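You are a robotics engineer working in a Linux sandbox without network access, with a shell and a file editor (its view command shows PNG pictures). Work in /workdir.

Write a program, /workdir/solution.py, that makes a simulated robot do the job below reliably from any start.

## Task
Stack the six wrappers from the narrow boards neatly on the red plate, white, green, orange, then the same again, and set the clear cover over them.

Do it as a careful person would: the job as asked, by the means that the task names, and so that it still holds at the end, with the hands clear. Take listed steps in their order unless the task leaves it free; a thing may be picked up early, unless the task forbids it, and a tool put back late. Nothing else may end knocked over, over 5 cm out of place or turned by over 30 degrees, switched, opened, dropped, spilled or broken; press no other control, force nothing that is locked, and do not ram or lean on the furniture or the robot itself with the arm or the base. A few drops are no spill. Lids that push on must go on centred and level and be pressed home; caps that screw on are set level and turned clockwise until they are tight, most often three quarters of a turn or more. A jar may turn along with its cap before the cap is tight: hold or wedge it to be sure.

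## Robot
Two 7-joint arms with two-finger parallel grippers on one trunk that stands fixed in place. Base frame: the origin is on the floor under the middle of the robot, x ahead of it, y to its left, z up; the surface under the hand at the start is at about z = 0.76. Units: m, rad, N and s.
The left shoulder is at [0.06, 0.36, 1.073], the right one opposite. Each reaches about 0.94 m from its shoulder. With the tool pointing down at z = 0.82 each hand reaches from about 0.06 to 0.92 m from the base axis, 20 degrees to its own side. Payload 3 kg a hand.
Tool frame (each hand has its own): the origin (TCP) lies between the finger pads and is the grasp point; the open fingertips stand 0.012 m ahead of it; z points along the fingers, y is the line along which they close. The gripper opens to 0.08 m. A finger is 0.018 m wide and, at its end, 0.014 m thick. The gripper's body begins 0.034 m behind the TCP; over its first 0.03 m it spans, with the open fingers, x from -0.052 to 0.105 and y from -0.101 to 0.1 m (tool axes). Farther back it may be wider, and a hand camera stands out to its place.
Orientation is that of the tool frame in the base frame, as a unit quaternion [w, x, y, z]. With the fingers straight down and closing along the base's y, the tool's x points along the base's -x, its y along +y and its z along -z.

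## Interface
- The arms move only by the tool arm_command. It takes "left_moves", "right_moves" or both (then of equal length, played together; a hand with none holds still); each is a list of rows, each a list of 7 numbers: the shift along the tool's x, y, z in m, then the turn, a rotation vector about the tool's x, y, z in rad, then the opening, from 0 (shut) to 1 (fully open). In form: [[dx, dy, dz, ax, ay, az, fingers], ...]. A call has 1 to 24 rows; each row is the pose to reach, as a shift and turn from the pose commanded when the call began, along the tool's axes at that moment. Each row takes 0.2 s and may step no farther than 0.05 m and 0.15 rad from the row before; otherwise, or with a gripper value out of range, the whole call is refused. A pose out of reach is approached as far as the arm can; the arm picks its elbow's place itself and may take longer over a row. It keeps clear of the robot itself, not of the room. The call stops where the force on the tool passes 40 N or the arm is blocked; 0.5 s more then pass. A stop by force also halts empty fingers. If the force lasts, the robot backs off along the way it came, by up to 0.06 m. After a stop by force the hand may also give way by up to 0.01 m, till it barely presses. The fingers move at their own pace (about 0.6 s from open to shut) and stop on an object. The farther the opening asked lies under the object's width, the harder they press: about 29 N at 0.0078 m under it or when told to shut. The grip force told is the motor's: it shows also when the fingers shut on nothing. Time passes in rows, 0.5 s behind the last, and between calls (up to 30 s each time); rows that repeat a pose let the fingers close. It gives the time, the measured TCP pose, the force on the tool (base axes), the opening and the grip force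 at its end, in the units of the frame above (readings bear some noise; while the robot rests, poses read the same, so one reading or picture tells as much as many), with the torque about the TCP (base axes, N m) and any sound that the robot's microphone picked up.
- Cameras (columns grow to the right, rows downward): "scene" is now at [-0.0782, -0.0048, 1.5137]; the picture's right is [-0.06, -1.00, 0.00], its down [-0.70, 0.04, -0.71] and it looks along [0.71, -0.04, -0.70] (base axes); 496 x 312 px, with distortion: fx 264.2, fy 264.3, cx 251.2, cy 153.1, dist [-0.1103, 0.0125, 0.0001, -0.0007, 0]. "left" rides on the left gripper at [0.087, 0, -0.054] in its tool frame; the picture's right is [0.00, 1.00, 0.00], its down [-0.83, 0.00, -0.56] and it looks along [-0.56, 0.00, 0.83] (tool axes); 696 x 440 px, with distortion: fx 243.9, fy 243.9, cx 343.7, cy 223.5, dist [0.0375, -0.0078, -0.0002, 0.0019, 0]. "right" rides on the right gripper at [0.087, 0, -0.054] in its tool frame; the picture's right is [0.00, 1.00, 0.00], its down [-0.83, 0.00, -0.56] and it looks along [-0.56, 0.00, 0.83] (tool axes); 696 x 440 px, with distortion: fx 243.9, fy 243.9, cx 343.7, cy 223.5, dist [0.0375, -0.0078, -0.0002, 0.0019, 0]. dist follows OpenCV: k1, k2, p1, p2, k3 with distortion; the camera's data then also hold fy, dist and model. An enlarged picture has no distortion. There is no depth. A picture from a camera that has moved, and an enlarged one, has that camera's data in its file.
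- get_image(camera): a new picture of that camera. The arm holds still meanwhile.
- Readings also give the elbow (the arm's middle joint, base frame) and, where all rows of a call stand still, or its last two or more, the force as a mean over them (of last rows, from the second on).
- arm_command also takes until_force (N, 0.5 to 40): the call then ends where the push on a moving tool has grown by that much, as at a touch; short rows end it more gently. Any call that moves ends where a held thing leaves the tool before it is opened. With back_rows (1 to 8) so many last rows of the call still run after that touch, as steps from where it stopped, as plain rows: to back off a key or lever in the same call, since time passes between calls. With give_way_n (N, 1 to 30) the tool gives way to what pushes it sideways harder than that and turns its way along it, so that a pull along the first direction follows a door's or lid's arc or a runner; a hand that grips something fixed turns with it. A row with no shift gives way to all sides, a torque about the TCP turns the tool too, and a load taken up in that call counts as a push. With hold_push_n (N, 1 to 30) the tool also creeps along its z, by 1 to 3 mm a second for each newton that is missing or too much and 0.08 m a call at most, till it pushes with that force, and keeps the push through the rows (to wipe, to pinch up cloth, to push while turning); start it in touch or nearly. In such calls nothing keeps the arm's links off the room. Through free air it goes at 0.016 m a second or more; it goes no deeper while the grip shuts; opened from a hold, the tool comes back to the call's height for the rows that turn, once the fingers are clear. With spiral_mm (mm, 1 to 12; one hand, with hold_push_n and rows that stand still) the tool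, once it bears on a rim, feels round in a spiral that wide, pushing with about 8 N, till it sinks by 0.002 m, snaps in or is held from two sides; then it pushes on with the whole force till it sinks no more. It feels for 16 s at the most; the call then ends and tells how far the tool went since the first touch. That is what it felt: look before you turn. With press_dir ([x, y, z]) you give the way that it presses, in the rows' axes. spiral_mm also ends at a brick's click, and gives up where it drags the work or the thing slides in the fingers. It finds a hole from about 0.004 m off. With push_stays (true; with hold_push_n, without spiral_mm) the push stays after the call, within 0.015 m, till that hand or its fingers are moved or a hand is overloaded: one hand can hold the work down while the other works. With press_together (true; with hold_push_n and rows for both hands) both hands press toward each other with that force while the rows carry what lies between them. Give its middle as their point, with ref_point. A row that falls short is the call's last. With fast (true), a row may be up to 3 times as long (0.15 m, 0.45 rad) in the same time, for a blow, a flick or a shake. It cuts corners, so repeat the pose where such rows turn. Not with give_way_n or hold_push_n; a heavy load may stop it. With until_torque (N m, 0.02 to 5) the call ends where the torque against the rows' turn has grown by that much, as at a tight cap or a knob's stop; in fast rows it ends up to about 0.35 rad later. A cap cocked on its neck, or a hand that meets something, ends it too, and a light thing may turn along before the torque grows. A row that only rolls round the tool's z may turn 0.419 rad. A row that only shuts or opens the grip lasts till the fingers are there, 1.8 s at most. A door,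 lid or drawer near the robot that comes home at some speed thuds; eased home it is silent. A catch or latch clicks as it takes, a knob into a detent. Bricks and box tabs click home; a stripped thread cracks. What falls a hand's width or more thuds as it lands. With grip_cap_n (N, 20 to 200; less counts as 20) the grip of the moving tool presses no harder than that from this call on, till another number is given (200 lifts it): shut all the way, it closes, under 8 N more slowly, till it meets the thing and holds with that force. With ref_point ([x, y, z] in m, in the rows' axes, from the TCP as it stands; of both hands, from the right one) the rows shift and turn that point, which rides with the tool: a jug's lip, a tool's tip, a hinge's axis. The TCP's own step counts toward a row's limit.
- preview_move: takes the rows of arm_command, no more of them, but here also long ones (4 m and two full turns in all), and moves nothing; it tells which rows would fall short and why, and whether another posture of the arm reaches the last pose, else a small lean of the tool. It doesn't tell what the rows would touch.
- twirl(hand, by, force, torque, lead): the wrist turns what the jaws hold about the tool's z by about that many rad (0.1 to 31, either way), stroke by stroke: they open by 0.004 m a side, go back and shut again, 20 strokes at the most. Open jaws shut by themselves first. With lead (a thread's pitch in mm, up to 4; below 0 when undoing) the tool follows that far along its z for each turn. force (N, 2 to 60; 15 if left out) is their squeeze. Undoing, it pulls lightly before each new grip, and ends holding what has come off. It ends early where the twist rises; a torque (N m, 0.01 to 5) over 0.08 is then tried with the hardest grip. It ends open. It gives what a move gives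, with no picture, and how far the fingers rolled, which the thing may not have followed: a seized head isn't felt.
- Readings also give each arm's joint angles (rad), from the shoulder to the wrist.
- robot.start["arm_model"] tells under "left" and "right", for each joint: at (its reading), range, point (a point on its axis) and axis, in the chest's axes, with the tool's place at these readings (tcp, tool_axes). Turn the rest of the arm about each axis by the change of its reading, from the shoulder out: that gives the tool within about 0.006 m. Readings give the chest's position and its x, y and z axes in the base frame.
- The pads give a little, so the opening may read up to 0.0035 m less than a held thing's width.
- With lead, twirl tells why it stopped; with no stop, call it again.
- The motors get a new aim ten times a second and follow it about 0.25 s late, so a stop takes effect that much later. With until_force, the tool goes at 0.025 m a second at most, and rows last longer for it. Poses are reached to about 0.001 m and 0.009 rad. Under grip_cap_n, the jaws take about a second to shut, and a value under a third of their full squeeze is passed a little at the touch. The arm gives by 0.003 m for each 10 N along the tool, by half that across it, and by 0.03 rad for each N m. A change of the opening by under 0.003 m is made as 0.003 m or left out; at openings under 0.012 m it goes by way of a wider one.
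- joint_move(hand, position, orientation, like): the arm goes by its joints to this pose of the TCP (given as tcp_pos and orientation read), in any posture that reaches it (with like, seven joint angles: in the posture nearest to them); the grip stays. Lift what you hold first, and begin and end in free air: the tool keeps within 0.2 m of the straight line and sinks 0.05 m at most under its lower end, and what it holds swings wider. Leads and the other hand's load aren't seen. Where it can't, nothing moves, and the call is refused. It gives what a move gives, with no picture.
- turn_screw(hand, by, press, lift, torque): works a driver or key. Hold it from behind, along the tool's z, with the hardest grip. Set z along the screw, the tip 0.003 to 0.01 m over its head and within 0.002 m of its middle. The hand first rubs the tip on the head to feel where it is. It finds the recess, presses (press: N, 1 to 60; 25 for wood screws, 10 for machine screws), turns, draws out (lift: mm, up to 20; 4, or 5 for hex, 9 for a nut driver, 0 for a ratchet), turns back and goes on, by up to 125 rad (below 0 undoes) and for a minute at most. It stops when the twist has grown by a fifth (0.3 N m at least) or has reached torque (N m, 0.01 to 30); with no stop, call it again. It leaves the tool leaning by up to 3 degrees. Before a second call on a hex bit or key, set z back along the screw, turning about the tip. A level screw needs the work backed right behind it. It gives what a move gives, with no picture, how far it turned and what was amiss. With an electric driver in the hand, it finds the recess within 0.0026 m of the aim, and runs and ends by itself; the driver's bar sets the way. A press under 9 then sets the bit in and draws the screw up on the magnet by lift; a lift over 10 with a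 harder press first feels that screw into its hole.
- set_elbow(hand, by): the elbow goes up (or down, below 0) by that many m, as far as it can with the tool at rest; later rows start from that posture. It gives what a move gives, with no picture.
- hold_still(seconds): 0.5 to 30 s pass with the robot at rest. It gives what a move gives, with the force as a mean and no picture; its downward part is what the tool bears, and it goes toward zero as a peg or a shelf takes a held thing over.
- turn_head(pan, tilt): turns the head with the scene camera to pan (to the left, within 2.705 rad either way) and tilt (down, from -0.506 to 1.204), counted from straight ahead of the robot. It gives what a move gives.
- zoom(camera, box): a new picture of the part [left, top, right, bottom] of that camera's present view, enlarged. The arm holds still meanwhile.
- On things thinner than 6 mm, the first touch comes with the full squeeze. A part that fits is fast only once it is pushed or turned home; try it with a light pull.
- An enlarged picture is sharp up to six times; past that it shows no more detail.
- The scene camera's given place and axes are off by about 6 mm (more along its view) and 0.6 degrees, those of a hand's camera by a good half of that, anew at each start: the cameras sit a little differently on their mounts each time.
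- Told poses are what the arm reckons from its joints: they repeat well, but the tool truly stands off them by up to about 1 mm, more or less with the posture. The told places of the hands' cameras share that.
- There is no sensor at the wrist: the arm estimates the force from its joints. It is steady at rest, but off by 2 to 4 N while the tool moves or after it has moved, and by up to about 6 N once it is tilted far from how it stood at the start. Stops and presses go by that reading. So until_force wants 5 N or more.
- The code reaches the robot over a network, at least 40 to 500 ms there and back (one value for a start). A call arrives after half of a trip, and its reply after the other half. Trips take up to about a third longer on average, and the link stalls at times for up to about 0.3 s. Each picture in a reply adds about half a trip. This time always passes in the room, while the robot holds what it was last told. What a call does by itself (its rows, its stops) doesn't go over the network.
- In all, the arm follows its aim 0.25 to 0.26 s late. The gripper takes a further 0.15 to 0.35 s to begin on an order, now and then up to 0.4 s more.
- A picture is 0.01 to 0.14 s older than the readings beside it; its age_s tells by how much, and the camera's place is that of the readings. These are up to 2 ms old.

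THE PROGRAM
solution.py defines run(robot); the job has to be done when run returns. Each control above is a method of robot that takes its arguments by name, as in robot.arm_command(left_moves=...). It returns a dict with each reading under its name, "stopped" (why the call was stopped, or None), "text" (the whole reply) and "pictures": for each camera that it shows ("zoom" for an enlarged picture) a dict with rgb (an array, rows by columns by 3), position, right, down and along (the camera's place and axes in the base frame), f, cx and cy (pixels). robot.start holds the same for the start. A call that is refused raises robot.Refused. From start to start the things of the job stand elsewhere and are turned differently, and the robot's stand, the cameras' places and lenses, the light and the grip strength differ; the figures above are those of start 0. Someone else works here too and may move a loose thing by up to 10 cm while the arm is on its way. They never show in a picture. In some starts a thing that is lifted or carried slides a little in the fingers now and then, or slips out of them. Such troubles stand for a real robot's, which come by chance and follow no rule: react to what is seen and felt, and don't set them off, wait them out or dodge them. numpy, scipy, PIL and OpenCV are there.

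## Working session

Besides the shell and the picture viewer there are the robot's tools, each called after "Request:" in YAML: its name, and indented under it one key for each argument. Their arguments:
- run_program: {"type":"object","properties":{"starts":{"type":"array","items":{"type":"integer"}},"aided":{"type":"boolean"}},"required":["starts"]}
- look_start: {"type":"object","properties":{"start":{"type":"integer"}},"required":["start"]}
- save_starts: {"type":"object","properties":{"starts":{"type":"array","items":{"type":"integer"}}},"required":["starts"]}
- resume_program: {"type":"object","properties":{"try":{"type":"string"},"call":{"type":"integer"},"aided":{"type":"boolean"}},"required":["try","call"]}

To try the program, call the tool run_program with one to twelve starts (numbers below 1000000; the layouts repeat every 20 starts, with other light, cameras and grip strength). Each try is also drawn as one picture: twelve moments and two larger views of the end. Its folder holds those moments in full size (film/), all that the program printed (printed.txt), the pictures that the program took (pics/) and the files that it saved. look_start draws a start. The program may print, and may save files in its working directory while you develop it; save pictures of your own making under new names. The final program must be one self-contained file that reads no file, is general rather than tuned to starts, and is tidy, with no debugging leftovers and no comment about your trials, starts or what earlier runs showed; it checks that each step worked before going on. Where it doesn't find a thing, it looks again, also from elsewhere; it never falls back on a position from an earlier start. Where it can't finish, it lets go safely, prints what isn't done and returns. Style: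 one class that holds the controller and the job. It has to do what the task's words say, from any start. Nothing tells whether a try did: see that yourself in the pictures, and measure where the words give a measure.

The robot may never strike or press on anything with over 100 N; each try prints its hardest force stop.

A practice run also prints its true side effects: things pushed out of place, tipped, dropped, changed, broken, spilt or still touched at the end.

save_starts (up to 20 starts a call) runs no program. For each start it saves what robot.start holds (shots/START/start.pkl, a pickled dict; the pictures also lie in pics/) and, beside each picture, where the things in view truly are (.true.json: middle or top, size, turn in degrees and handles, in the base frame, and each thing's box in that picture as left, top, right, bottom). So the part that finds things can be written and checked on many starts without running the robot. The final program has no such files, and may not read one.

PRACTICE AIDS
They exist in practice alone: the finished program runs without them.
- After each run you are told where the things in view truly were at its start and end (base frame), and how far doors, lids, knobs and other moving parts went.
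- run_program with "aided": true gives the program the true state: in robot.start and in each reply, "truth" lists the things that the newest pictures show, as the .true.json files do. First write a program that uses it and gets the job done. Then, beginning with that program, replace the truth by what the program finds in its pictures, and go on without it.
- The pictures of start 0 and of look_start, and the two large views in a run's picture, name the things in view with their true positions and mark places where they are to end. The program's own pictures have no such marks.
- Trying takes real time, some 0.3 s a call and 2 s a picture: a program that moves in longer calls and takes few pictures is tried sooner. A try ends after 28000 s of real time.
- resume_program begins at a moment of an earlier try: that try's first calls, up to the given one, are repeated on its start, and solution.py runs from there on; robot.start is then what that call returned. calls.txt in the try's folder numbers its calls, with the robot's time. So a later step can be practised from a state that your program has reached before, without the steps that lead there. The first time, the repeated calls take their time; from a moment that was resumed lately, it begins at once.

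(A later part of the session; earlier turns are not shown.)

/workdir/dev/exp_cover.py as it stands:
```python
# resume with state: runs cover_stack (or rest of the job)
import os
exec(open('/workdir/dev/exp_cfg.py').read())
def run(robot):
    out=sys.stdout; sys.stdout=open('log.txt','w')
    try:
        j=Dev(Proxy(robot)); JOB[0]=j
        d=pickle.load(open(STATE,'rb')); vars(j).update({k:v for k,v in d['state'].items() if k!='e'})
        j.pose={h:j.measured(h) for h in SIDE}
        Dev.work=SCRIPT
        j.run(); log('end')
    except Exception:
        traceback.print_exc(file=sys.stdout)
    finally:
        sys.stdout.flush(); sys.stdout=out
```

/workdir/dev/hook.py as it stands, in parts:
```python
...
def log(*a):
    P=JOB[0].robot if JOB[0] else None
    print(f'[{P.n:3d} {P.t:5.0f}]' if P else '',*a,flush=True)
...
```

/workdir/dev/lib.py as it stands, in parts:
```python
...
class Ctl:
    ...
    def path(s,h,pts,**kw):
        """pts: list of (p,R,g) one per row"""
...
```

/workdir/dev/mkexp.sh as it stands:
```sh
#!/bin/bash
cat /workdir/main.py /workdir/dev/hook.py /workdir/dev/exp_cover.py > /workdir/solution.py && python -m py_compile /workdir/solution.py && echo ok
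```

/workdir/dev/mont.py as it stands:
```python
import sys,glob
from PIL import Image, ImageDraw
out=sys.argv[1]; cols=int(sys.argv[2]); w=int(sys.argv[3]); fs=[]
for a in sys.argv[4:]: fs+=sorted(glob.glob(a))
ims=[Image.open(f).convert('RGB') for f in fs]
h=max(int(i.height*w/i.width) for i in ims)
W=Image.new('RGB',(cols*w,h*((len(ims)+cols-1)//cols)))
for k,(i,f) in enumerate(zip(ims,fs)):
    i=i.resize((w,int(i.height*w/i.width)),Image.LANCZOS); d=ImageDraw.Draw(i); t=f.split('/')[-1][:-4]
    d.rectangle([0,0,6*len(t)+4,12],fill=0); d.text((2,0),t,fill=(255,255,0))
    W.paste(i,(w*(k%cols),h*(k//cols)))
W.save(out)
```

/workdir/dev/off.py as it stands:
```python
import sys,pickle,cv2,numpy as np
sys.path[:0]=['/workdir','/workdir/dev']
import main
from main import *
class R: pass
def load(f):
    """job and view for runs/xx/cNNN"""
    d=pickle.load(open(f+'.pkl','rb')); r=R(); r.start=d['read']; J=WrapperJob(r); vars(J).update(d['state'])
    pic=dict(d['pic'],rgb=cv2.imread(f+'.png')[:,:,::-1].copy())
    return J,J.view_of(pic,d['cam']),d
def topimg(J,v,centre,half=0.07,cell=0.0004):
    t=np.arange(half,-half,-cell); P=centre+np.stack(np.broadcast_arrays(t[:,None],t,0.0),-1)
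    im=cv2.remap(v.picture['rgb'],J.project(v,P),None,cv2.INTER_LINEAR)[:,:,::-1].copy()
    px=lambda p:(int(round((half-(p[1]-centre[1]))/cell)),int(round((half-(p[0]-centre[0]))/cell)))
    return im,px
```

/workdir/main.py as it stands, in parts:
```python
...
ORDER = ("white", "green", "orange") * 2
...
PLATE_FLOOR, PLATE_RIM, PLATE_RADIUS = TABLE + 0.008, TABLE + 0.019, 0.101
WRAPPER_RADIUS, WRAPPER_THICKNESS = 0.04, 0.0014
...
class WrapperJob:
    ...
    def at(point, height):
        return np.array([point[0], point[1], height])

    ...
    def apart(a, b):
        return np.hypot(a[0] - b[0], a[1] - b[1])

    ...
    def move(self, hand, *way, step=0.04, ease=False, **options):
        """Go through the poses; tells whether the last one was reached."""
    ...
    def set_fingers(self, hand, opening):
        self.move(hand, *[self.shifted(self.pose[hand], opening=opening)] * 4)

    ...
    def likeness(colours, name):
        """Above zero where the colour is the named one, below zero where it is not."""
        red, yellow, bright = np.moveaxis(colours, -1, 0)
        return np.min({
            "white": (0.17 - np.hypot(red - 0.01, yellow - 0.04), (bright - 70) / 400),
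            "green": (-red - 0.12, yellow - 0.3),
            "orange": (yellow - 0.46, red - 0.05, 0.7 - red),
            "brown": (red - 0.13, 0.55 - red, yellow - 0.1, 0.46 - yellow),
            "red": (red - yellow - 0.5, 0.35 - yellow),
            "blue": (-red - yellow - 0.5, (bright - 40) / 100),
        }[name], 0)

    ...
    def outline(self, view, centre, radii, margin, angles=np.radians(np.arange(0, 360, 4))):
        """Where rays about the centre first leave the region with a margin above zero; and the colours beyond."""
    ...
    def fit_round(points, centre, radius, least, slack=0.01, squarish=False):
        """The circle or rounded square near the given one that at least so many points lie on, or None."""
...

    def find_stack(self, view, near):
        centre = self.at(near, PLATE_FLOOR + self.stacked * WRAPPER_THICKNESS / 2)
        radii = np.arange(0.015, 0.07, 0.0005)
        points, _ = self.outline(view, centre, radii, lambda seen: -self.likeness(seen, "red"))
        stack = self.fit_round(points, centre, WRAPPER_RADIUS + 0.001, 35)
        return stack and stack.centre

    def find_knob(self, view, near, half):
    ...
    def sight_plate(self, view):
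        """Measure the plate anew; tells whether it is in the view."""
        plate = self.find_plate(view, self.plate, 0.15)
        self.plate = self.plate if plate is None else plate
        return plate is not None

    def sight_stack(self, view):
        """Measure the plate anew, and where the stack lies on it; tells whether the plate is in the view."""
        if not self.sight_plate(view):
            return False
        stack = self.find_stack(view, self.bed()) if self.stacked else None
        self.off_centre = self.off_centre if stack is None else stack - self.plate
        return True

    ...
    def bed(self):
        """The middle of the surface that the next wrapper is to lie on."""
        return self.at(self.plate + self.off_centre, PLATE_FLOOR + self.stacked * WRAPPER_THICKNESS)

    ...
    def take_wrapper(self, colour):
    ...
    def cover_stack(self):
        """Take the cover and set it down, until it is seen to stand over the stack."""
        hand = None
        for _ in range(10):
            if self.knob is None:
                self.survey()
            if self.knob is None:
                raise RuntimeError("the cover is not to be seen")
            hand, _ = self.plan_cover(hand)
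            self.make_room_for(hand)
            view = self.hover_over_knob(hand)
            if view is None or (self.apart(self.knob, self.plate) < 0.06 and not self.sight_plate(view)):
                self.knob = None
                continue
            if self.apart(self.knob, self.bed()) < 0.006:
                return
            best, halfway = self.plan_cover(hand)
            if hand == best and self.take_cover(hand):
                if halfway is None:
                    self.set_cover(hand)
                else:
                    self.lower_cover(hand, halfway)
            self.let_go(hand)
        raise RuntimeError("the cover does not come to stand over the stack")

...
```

Request:
resume_program:
  try: "022_start27"
  call: 149
  aided: true

```text
start 27: the program ran to its end; ended at 587 s after 200 calls; force stops 0; side effects: none; picture: runs/027_start27/film.png
truly, at the start (base frame, m): white wrapper middle [0.544, 0.128, 0.78], its own corners [[0.57, 0.098, 0.781], [0.575, 0.154, 0.781], [0.519, 0.159, 0.78], [0.513, 0.102, 0.78]], 100% lying open; white wrapper middle [0.586, -0.572, 0.78], its own corners [[0.613, -0.602, 0.781], [0.615, -0.546, 0.781], [0.559, -0.543, 0.78], [0.556, -0.599, 0.78]], 100% lying open; green wrapper middle [0.535, 0.024, 0.78], its own corners [[0.561, -0.007, 0.781], [0.565, 0.049, 0.781], [0.509, 0.055, 0.78], [0.505, -0.002, 0.78]], 100% lying open; green wrapper middle [0.591, -0.467, 0.78], its own corners [[0.617, -0.496, 0.781], [0.621, -0.44, 0.781], [0.565, -0.438, 0.78], [0.56, -0.495, 0.78]], 100% lying open; orange wrapper middle [0.554, 0.233, 0.78], its own corners [[0.579, 0.202, 0.781], [0.584, 0.259, 0.781], [0.529, 0.263, 0.78], [0.522, 0.207, 0.78]], 100% lying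 open; orange wrapper middle [0.597, -0.362, 0.78], its own corners [[0.624, -0.392, 0.781], [0.626, -0.336, 0.781], [0.57, -0.332, 0.78], [0.567, -0.389, 0.78]], 100% lying open; clear cover middle [0.779, 0.116, 0.788], turned 141.0 degrees; red plate middle [0.563, -0.165, 0.77], turned -88.0 degrees; narrow board middle [0.557, 0.127, 0.77], turned -95.0 degrees; narrow board middle [0.604, -0.468, 0.77], turned -93.0 degrees; dumpling middle [0.856, -0.133, 0.772]; dumpling middle [0.872, -0.201, 0.774]; dumpling middle [0.892, -0.123, 0.772]; dumpling middle [0.879, -0.272, 0.774]
truly, at the end (base frame, m): white wrapper middle [0.566, -0.159, 0.769], its own corners [[0.561, -0.199, 0.769], [0.605, -0.165, 0.769], [0.571, -0.12, 0.769], [0.525, -0.154, 0.769]], 100% lying open; white wrapper middle [0.567, -0.165, 0.773], its own corners [[0.602, -0.187, 0.773], [0.588, -0.132, 0.773], [0.534, -0.144, 0.773], [0.546, -0.199, 0.773]], 100% lying open; green wrapper middle [0.566, -0.166, 0.774], its own corners [[0.559, -0.206, 0.774], [0.604, -0.172, 0.774], [0.573, -0.125, 0.774], [0.527, -0.159, 0.774]], 100% lying open; orange wrapper middle [0.566, -0.166, 0.771], its own corners [[0.56, -0.205, 0.771], [0.606, -0.171, 0.771], [0.572, -0.127, 0.771], [0.526, -0.16, 0.772]], 100% lying open; orange wrapper middle [0.566, -0.165, 0.776], its own corners [[0.601, -0.185, 0.776], [0.586, -0.132, 0.776], [0.531, -0.145, 0.776], [0.546, -0.2, 0.776]], 100% lying open; clear cover middle [0.561, -0.166, 0.797], turned 115.0 degrees; red plate middle [0.564, -0.166, 0.77], turned -87.0 degrees; narrow board middle [0.604, -0.468, 0.77], turned -93.0 degrees; filling paddle middle [0.859, -0.736, 0.851], turned 96.0 degrees; finished dumpling wrapper middle [0.876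, -0.484, 0.761], its own corners [[0.905, -0.514, 0.761], [0.903, -0.457, 0.761], [0.845, -0.454, 0.761], [0.847, -0.513, 0.761]], 100% lying open; second roller swivel middle [0.773, -0.875, 0.781], turned to 0.0 degrees (shut 0.0, open 360.0); finished dumpling wrapper middle [0.917, -0.505, 0.761], its own corners [[0.944, -0.534, 0.761], [0.944, -0.472, 0.761], [0.886, -0.479, 0.762], [0.886, -0.533, 0.761]], 100% lying open; dumpling middle [0.891, -0.408, 0.774]
truly, parts that move: second roller swivel turns from 0 (shut) to 360 (open) degrees: 0 at the start, 0 to 0 on the way, 0 at the end
```

```bash
cd /workdir && grep -v "STOP arm_command stopped in row . (left hand): the force on the tool changed\|swing\|MOVED" runs/027_start27/log.txt | sed 's/knob spot err \[[^]]*\]/knob/; s/move short left \(\[[^]]*\]\).*/short \1/' | cut -c1-200
```

```text
[  0     0] === drop at (0.05, 0.11)
[  2   300] knob measured err [ 0.7  0.6 31.3] [779.7 116.6 819.3]
[  4   302] knob measured err [ 0.9  0.9 29.4] [779.9 116.9 817.4]
[ 11   315] dropped plate [ 563. -165.  770.] cover [ 78. 114.  29.] w[-1.  0. -1.] w[ 1. -4.  3.] g[ 0. -5.  4.] g[-2. -3.  0.] o[ 0. -5.  1.] o[ 0. -3.  6.]
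[ 13   317] knob measured err [-0.3  2.9 35.8] [640.7 -48.1 834.8]
[ 15   319] knob measured err [ 3.3  4.1 27.5] [644.3 -46.9 826.5]
[ 21   329] cover over [ 563.8 -163.7  779. ] True
[ 24   334]    short [-1.1  0.5 13.1 -4.2  1.5 -3.   0. ]
[ 32   348] knob measured err [ 0.3  1.5 26.7] [ 561.3 -168.5  823.7]
[ 34   350] knob measured err [ 0.3  1.7 27.2] [ 561.3 -168.3  824.2]
[ 35   350] after plate [ 563. -165.  770.] cover [-2. -5. 27.] w[-1.  1. -1.] w[ 1. -4.  3.] g[ 0. -4.  4.] o[ 0. -5.  1.] o[ 0. -3.  6.]
[ 35   350] === drop at (0.04, 0.09)
[ 37   353] knob measured err [ 0.4  1.5 26.9] [ 561.4 -168.5  823.9]
[ 39   355] knob measured err [ 0.4  1.6 27.4] [ 561.4 -168.4  824.4]
[ 46   367] dropped plate [ 563. -165.  770.] cover [45. 90. 33.] w[-1.  1. -1.] w[ 1. -4.  3.] g[ 0. -4.  4.] o[ 0. -5.  1.] o[ 0. -3.  6.]
[ 48   369] knob measured err [ 1.   5.6 36.2] [609.  -69.4 839.2]
[ 50   371] knob measured err [ 1.6  6.4 31.2] [609.6 -68.6 834.2]
[ 52   373] knob measured err [ 1.5  6.7 31.3] [609.5 -68.3 834.3]
[ 58   382] cover over [ 562.4 -164.7  779. ] True
[ 61   387]    STOP arm_command stopped in row 7 (right hand): the force on the tool changed by as much as was asked; the commanded pose now lies on the row's line, as far along as the tool got
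[ 61   387]    move short right [-0.7  0.1 13.1 -2.8  1.2  5.6  0. ] [-0.85, 0.82, 1.04, 2.32, -2.09, 0.46, -1.65]
[ 64   391] knob measured err [-0.5  0.8 26.5] [ 562.5 -169.2  823.5]
[ 66   393] knob measured err [-0.5  1.1 27.1] [ 562.5 -168.9  824.1]
[ 67   393] after plate [ 563. -166.  770.] cover [ 0. -4. 27.] w[ 3.  7. -1.] w[4. 2. 3.] g[3. 2. 4.] g[2. 4. 0.] o[3. 2. 1.] o[4. 4. 6.]
[ 67   393] === drop at (0.03, 0.06)
[ 69   396] knob measured err [-0.4  1.1 26.9] [ 562.6 -168.9  823.9]
[ 71   398] knob measured err [-0.5  1.  27.1] [ 562.5 -169.   824.1]
[ 78   409] dropped plate [ 563. -166.  770.] cover [27. 48. 37.] w[ 3.  7. -1.] w[4. 2. 3.] g[3. 2. 4.] o[3. 1. 1.] o[3. 3. 6.]
[ 80   411] knob measured err [-0.1  0.8 28.3] [ 589.9 -117.2  835.3]
[ 82   413] knob measured err [-0.1  0.5 28.4] [ 589.9 -117.5  835.4]
[ 84   416] knob measured err [-0.5  0.4 28.4] [ 589.5 -117.6  835.4]
[ 89   424]    STOP arm_command stopped in row 3 (right hand): the held thing left the tool; the commanded pose is now the measured one
[ 89   424]    move short right [ 0.6 -0.4 -0.   5.4 -0.1 -2.1  0. ] [-0.87, 0.72, 1.08, 2.34, -1.98, 0.42, -1.71]
[ 92   428] knob measured err [ 0.3  0.1 26.9] [ 560.3 -163.9  823.9]
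[ 94   430] knob measured err [-0.   0.2 27.1] [ 560.  -163.8  824.1]
[ 95   430] after plate [ 563. -166.  770.] cover [-3.  2. 27.] w[ 3.  7. -1.] w[4. 2. 3.] g[3. 2. 4.] o[3. 1. 1.] o[4. 3. 6.]
[ 95   430] === drop at (0.015, 0.035)
[ 97   433] knob measured err [ 0.2  0.3 27. ] [ 560.2 -163.7  824. ]
[ 99   435] knob measured err [ 0.3  0.2 27.2] [ 560.3 -163.8  824.2]
[106   446] dropped plate [ 563. -166.  770.] cover [ 9.  9. 28.] w[ 3.  7. -1.] w[4. 1. 3.] g[3. 0. 4.] o[3. 1. 1.] o[3. 1. 6.]
[108   448] knob measured err [-0.2  1.1 26. ] [ 571.8 -155.9  824. ]
[110   450] knob measured err [-0.3  0.4 27.2] [ 571.7 -156.6  825.2]
[112   452] knob measured err [-0.6  0.3 27.2] [ 571.4 -156.7  825.2]
[118   461] cover over [ 562.6 -164.8  779. ] True
[121   467]    STOP arm_command stopped in row 9 (right hand): the force on the tool changed by as much as was asked; the commanded pose now lies on the row's line, as far along as the tool got
[121   467]    move short right [ 0.6  0.5  6.4  1.6  0.2 -1.5  0. ] [-0.82, 0.81, 1.01, 2.31, -2.1, 0.46, -1.64]
[124   471] knob measured err [ 0.2  1.  27. ] [ 562.2 -167.   824. ]
[126   473] knob measured err [ 0.2  1.  27.1] [ 562.2 -167.   824.1]
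[127   473] after plate [ 563. -166.  770.] cover [-1. -2. 27.] w[ 3.  7. -1.] w[4. 1. 3.] g[3. 0. 4.] g[1. 3. 0.] o[3. 1. 1.] o[3. 1. 6.]
[127   473] === drop at (-0.07, 0.0)
[129   476] knob measured err [ 0.4  0.9 27.1] [ 562.4 -167.1  824.1]
[131   478] knob measured err [ 0.1  0.9 27.2] [ 562.1 -167.1  824.2]
[138   489] dropped plate [ 563. -165.  770.] cover [-60.  -2.  37.] w[ 3.  6. -1.] w[4. 0. 3.] g[ 3. -1.  4.] g[1. 2. 0.] o[ 3. -1.  1.] o[3. 0. 6.]
[140   492] knob measured err [ 0.5  0.3 29.1] [ 503.5 -166.7  836.1]
[142   494] knob measured err [ 0.9  0.2 28. ] [ 503.9 -166.8  835. ]
[148   502] cover over [ 562.3 -164.7  779. ] True
[151   508]    STOP arm_command stopped in row 9 (right hand): the force on the tool changed by as much as was asked; the commanded pose now lies on the row's line, as far along as the tool got
[151   508]    move short right [-0.8  0.2  6.8  1.3  1.   4.6  0. ] [-0.81, 0.79, 1.0, 2.31, -2.11, 0.44, -1.61]
[154   512] knob measured err [-0.1  1.  26.6] [ 561.9 -167.   823.6]
[156   514] knob measured err [ 0.   0.8 27.3] [ 562.  -167.2  824.3]
[157   514] after plate [ 564. -166.  770.] cover [-2. -2. 27.] w[ 2.  7. -1.] w[3. 1. 3.] g[2. 0. 4.] g[0. 3. 0.] o[2. 0. 1.] o[2. 1. 6.]
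[157   514] === drop at (0.03, 0.21)
[159   517] knob measured err [ 0.   1.2 27. ] [ 562.  -166.8  824. ]
[161   519] knob measured err [ 0.2  0.9 27.3] [ 562.2 -167.1  824.3]
[168   531] dropped plate [ 564. -166.  770.] cover [ 69. 202.  29.] w[ 2.  7. -1.] w[3. 1. 3.] g[2. 0. 4.] g[0. 3. 0.] o[2. 0. 1.] o[2. 1. 6.]
[175   544] knob measured err [ 0.8  1.5 35.6] [633.8  37.5 834.6]
[177   547] knob measured err [ 5.9  0.5 26.9] [638.9  36.5 825.9]
[183   557] cover over [ 564.5 -164.3  779. ] True
[186   562]    short [-0.3 -0.1  7.7 -0.7  9.5 -1.2  0. ]
[194   577] knob measured err [-0.2  0.6 26.5] [ 560.8 -165.4  823.5]
[196   579] knob measured err [-0.1  0.6 27.2] [ 560.9 -165.4  824.2]
[197   579] after plate [ 564. -166.  770.] cover [-3.  0. 27.] w[ 2.  7. -1.] w[3. 1. 3.] g[2. 0. 4.] g[1. 3. 0.] o[2. 1. 6.]
Done: six wrappers are stacked on the plate under the cover.
[200   587] end
```

```bash
cd /workdir && cat > /tmp/t.py <<'E'
import sys,glob,re; sys.path.insert(0,'/workdir/dev')
from off import *
np.set_printoptions(precision=1,suppress=True)
def stack(J,v,near,thr):
    c=J.at(near,PLATE_FLOOR+5*WRAPPER_THICKNESS); radii=np.arange(0.025,0.07,0.0005)
    p,_=J.outline(v,c,radii,lambda s:s[...,1]-thr); return J.fit_round(p,c,WRAPPER_RADIUS+0.001,25)
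E=[]
for run in sorted(glob.glob('/workdir/runs/02[1267]_*')):
    L=open(run+'/log.txt').read().split('\n'); out=''
    ns=[int(l[1:4]) for l in L if 'cover over' in l][-1:]+[int(l[1:4]) for l in L if 'knob spot' in l][-1:]
    for n in ns:
        J,v,d=load(f'{run}/c{n:03d}')
        W=[np.array(t['centre']) for t in d['truth'] if 'wrapper' in t['name'] and J.apart(t['centre'],J.plate)<0.05]
        T=np.mean(W,0) if W else J.bed()
        out+=' | old %s'%(1000*(J.bed()-T)[:2])
        for thr in (0.15,0.25):
            f=stack(J,v,J.bed()+[0.004,0.004,0],thr)
            out+=' none' if f is None else ' %s r%.0f n%d'%(1000*(f.centre-T)[:2],1000*f.radius,f.support)
    print(run[-7:],out)
E
python /tmp/t.py
```

```text
_start0  | old [0.4 1.6] [ 1.2 -1.8] r39 n38 [ 1.3 -2. ] r38 n36 | old [0.5 1.8] [0.1 1.5] r40 n73 [0.6 1.7] r38 n47
_start1  | old [-0.8  1. ] [-0.1 -1. ] r40 n34 [ 0.  -1.1] r39 n34 | old [-0.5  2.4] [0.4 0.6] r40 n71 [1.3 0.6] r38 n49
start14  | old [0.4 0.5] [-0.1 -2.7] r40 n36 [ 0.2 -3.3] r39 n35 | old [0.3 2.9] [0.6 0.7] r40 n69 [3.5 1.2] r35 n36
start19  | old [-0.8 -0.2] [10.8  1.6] r32 n25 none | old [1.6 2.3] [-0.5 -2.2] r41 n66 [ 2.5 -0.5] r37 n49
start24  | old [1.2 0.1] [0.3 0.7] r42 n34 [0.8 0.4] r40 n35 | old [ 0.4 -0.4] [2.3 0.6] r40 n76 [2.8 0.2] r39 n62
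start30  | old [0.4 3.3] [-0.8  2.2] r44 n34 [1.6 1.8] r40 n36 | old [1.7 3.8] [1.1 2.6] r40 n76 [4.6 3.5] r36 n35
start34  | old [1.9 0.5] [ 3.5 -0.2] r41 n35 [ 3.7 -0.4] r40 n35 | old [3.  1.4] [3.  0.2] r41 n74 [8.6 6. ] r32 n31
start36  | old [-1.3  1.8] [-1.7 -1.6] r40 n34 [-1.6 -1.7] r39 n39 | old [-1.   1.2] [-1.9  2.3] r40 n73 [-1.8  1.1] r39 n57
start22  | old [0.4 0.8] [ 1.  -0.4] r40 n33 [ 1.4 -0.4] r39 n33 | old [0.9 1.2] [ 0.4 -0.7] r41 n77 [1.8 0. ] r38 n58
start23  | old [ 2.7 -3. ] [ 5.8 -4.9] r38 n37 [ 6.7 -5.4] r36 n37 | old [ 1.8 -2.4] [ 2.9 -0.7] r41 n63 [8.8 2.7] r33 n25
start25  | old [-0.8  0. ] [-1.8  1. ] r41 n39 [-1.8  1. ] r40 n38 | old [-0.8  3. ] [-0.2 -0.8] r40 n74 [ 1.5 -1.3] r37 n52
start26  | old [0.7 0.6] [ 4.  -1.1] r38 n35 [ 4.9 -1.7] r36 n33 | old [0.9 0.7] [ 1.3 -0.4] r41 n66 [4.3 0.7] r37 n41
start27  | old [-0.2  0.3] [ 1.3 -1.5] r40 n39 [ 1.4 -1.7] r39 n36 | old [1.  0.9] [0.3 0.8] r40 n76 [1.9 0.4] r38 n41
start28  | old [-0.3  0.7] [-1.8  0.7] r42 n37 [-1.6  0.5] r41 n37 | old [-1.3  1.7] [ 0.4 -0.1] r40 n71 [1.6 0.4] r38 n53
start29  | old [-1.1 -2.6] [ 0.8 -1.3] r40 n36 [ 1.2 -2. ] r38 n35 | old [-1.8 -2.2] [-0.2  0. ] r41 n74 [3.2 0.3] r37 n41
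start31  | old [-0.6  1.4] [1.1 0.2] r41 n33 [2.7 0.6] r38 n32 | old [0.9 2.5] [0.5 0.3] r41 n63 [2.  1.1] r38 n54
start32  | old [-0.5  0.3] [-0.6  0.8] r41 n35 [-0.8  0.9] r40 n33 | old [-0.5  2.9] [-0.4 -1.3] r41 n73 [ 4.5 -0.1] r35 n44
start33  | old [1.5 0.7] [3.  0.4] r39 n33 [6.4 0.5] r35 n32 | old [2.4 2.8] [ 1.4 -0.2] r41 n74 none
start35  | old [0.7 1.9] [-0.4  2.4] r44 n38 [0.  2.2] r42 n37 | old [1.7 2.1] [2.2 0.9] r41 n69 [5.5 1.8] r37 n44
start38  | old [0.3 1. ] [3.1 0.8] r39 n34 [3.5 0.3] r38 n34 | old [0.5 2. ] [1.2 0.3] r41 n75 [4.2 0.8] r37 n42
start19  | old [-1.5 -0.4] [3.  0.5] r39 n35 [4.8 1.3] r36 n29 | old [-1.3 -1.2] [ 0.8 -0.5] r41 n71 [ 1.4 -0.8] r39 n63
start27  | old [-2.5 -3.5] [ 1.5 -2.2] r40 n45 [ 1.8 -2.4] r38 n39 | old [-1.9 -4.2] [ 0.2 -0.1] r40 n73 [ 1.7 -0.1] r38 n50
```

```bash
cd /workdir && python - <<'E'
s=open('main.py').read()
def rep(a,b,n=1):
    global s
    assert s.count(a)==n,(s.count(a),a)
    s=s.replace(a,b)
rep('''            "brown":''','''            "yellowish": (yellow - 0.15,),
            "brown":''')
rep('''    def find_stack(self, view, near):
        centre = self.at(near, PLATE_FLOOR + self.stacked * WRAPPER_THICKNESS / 2)
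        radii = np.arange(0.015, 0.07, 0.0005)
        points, _ = self.outline(view, centre, radii, lambda seen: -self.likeness(seen, "red"))
''','''    def find_stack(self, view, near):
        """The middle of the stack; the full one is told by its top's hue, which also shows through the cover."""
        centre = self.at(near, PLATE_FLOOR + self.stacked * WRAPPER_THICKNESS / 2)
        name, sign = ("yellowish", 1) if self.stacked == len(ORDER) else ("red", -1)
        points, _ = self.outline(view, centre, np.arange(0.015, 0.07, 0.0005),
                                 lambda seen: sign * self.likeness(seen, name))
''')
rep("< 0.06 and not self.sight_plate(view))","< 0.06 and not self.sight_stack(view))")
rep("            if self.apart(self.knob, self.bed()) < 0.006:","            if self.apart(self.knob, self.bed()) < 0.007:")
open('main.py','w').write(s)
E
cat > dev/exp_cfg.py <<'E'
STATE='/workdir/runs/022_start27/c034.pkl'
def SCRIPT(j):
    for k,(col,spot) in enumerate((('white',(0.44,0.1)),('green',(0.44,-0.02)),('orange',(0.68,0.0)),('white',(0.49,-0.35)),('green',(0.55,-0.2)))):
        hand=j.take_wrapper(col); p=j.pose[hand].copy(); p[:2]=spot
        j.move(hand,p,ease=True); j.set_fingers(hand,0.03); j.move(hand,*[j.pose[hand]]*6)
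        r=j.robot.get_image(camera=hand)
        for t in r['truth']:
            if t['name']==col+' wrapper' and j.apart(t['centre'],spot)<0.1: log('DROP',{k:v for k,v in t.items() if k!='box'})
E
dev/mkexp.sh; sed -n 30,36p runs/022_start27/calls.txt; ls runs/022_start27/c03*.pkl
```

```text
ok
30 56.2 s get_image
31 59.6 s arm_command
32 59.9 s get_image
33 64.7 s arm_command
34 65.7 s arm_command
35 68.0 s joint_move
36 70.2 s arm_command
runs/022_start27/c030.pkl
runs/022_start27/c032.pkl
runs/022_start27/c037.pkl
```

```bash
cd /workdir && sed -i 's/c034/c037/' dev/exp_cfg.py
```

```text
(no output)
```

Request:
resume_program:
  try: "022_start27"
  call: 36
  aided: true

```text
start 27: the program ran to its end; ended at 215 s after 69 calls; force stops 0; side effects: none; picture: runs/028_start27/film.png
truly, at the start (base frame, m): white wrapper middle [0.544, 0.128, 0.78], its own corners [[0.57, 0.098, 0.781], [0.575, 0.154, 0.781], [0.519, 0.159, 0.78], [0.513, 0.102, 0.78]], 100% lying open; white wrapper middle [0.586, -0.572, 0.78], its own corners [[0.613, -0.602, 0.781], [0.615, -0.546, 0.781], [0.559, -0.543, 0.78], [0.556, -0.599, 0.78]], 100% lying open; green wrapper middle [0.535, 0.024, 0.78], its own corners [[0.561, -0.007, 0.781], [0.565, 0.049, 0.781], [0.509, 0.055, 0.78], [0.505, -0.002, 0.78]], 100% lying open; green wrapper middle [0.591, -0.467, 0.78], its own corners [[0.617, -0.496, 0.781], [0.621, -0.44, 0.781], [0.565, -0.438, 0.78], [0.56, -0.495, 0.78]], 100% lying open; orange wrapper middle [0.554, 0.233, 0.78], its own corners [[0.579, 0.202, 0.781], [0.584, 0.259, 0.781], [0.529, 0.263, 0.78], [0.522, 0.207, 0.78]], 100% lying open; orange wrapper middle [0.597, -0.362, 0.78], its own corners [[0.624, -0.392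, 0.781], [0.626, -0.336, 0.781], [0.57, -0.332, 0.78], [0.567, -0.389, 0.78]], 100% lying open; clear cover middle [0.779, 0.116, 0.788], turned 141.0 degrees; red plate middle [0.563, -0.165, 0.77], turned -88.0 degrees; narrow board middle [0.557, 0.127, 0.77], turned -95.0 degrees; narrow board middle [0.604, -0.468, 0.77], turned -93.0 degrees; dumpling middle [0.856, -0.133, 0.772]; dumpling middle [0.872, -0.201, 0.774]; dumpling middle [0.892, -0.123, 0.772]; dumpling middle [0.879, -0.272, 0.774]
truly, at the end (base frame, m): white wrapper middle [0.452, 0.096, 0.763], its own corners [[0.451, 0.067, 0.761], [0.449, 0.123, 0.761], [0.466, 0.126, 0.761], [0.472, 0.069, 0.761]], 72% lying open; white wrapper middle [0.5, -0.352, 0.763], its own corners [[0.496, -0.383, 0.761], [0.497, -0.326, 0.761], [0.513, -0.321, 0.761], [0.52, -0.377, 0.761]], 72% lying open; green wrapper middle [0.561, -0.2, 0.772], its own corners [[0.556, -0.229, 0.771], [0.558, -0.174, 0.769], [0.58, -0.17, 0.769], [0.579, -0.227, 0.771]], 72% lying open; green wrapper middle [0.451, -0.021, 0.763], its own corners [[0.45, -0.049, 0.761], [0.445, 0.007, 0.761], [0.465, 0.009, 0.761], [0.473, -0.047, 0.761]], 73% lying open; orange wrapper middle [0.69, -0.002, 0.763], its own corners [[0.691, -0.032, 0.761], [0.686, 0.025, 0.761], [0.699, 0.028, 0.761], [0.711, -0.027, 0.761]], 70% lying open; orange wrapper middle [0.597, -0.362, 0.78], its own corners [[0.624, -0.392, 0.781], [0.626, -0.336, 0.781], [0.57, -0.332, 0.78], [0.567, -0.389, 0.78]], 100% lying open; clear cover middle [0.779, 0.116, 0.788], turned 141.0 degrees; red plate middle [0.563, -0.165, 0.77], turned -88.0 degrees; narrow board middle [0.604, -0.468, 0.77], turned -93.0 degrees; filling paddle middle [0.859, -0.736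, 0.851], turned 96.0 degrees; finished dumpling wrapper middle [0.876, -0.484, 0.761], its own corners [[0.905, -0.514, 0.761], [0.903, -0.457, 0.761], [0.845, -0.454, 0.761], [0.847, -0.513, 0.761]], 100% lying open; second roller swivel middle [0.773, -0.875, 0.781], turned to 0.0 degrees (shut 0.0, open 360.0); finished dumpling wrapper middle [0.917, -0.505, 0.761], its own corners [[0.944, -0.534, 0.761], [0.944, -0.472, 0.761], [0.886, -0.479, 0.762], [0.886, -0.533, 0.761]], 100% lying open; dumpling middle [0.891, -0.408, 0.774]
truly, parts that move: second roller swivel turns from 0 (shut) to 360 (open) degrees: 0 at the start, 0 to 0 on the way, 0 at the end
```

```bash
cd /workdir && grep DROP runs/028_start27/log.txt | cut -c1-330; python dev/mont.py /tmp/m.png 3 464 $(grep DROP runs/028_start27/log.txt | awk '{gsub(/[\[\]]/," "); printf "runs/028_start27/c%03d.png ", $1}') runs/028_start27/film/*11*
```

```text
[ 10    88] DROP {'name': 'white wrapper', 'centre': [0.452, 0.096, 0.763], 'corners': [[0.433, 0.136, 0.769], [0.436, 0.057, 0.765], [0.472, 0.069, 0.761], [0.466, 0.126, 0.761]], 'top_z': 0.769, 'own_corners': [[0.451, 0.067, 0.761], [0.449, 0.123, 0.761], [0.466, 0.126, 0.761], [0.472, 0.069, 0.761]], 'lies_open': 0.72}
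[ 23   118] DROP {'name': 'green wrapper', 'centre': [0.451, -0.021, 0.763], 'corners': [[0.429, 0.015, 0.765], [0.437, -0.06, 0.765], [0.473, -0.047, 0.761], [0.465, 0.009, 0.761]], 'top_z': 0.77, 'own_corners': [[0.45, -0.049, 0.761], [0.445, 0.007, 0.761], [0.465, 0.009, 0.761], [0.473, -0.047, 0.761]], 'lies_open': 0.73}
[ 38   150] DROP {'name': 'orange wrapper', 'centre': [0.69, -0.002, 0.763], 'corners': [[0.667, 0.034, 0.767], [0.676, -0.042, 0.765], [0.711, -0.027, 0.761], [0.699, 0.028, 0.761]], 'top_z': 0.769, 'own_corners': [[0.691, -0.032, 0.761], [0.686, 0.025, 0.761], [0.699, 0.028, 0.761], [0.711, -0.027, 0.761]], 'lies_open': 0.7}
[ 51   178] DROP {'name': 'white wrapper', 'centre': [0.5, -0.352, 0.763], 'corners': [[0.48, -0.314, 0.767], [0.484, -0.391, 0.768], [0.52, -0.377, 0.761], [0.519, -0.326, 0.761]], 'top_z': 0.77, 'own_corners': [[0.496, -0.383, 0.761], [0.497, -0.326, 0.761], [0.513, -0.321, 0.761], [0.52, -0.377, 0.761]], 'lies_open': 0.72}
[ 66   207] DROP {'name': 'green wrapper', 'centre': [0.561, -0.2, 0.772], 'corners': [[0.543, -0.162, 0.773], [0.542, -0.237, 0.779], [0.579, -0.227, 0.771], [0.58, -0.17, 0.769]], 'top_z': 0.781, 'own_corners': [[0.556, -0.229, 0.771], [0.558, -0.174, 0.769], [0.58, -0.17, 0.769], [0.579, -0.227, 0.771]], 'lies_open': 0.72}
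```

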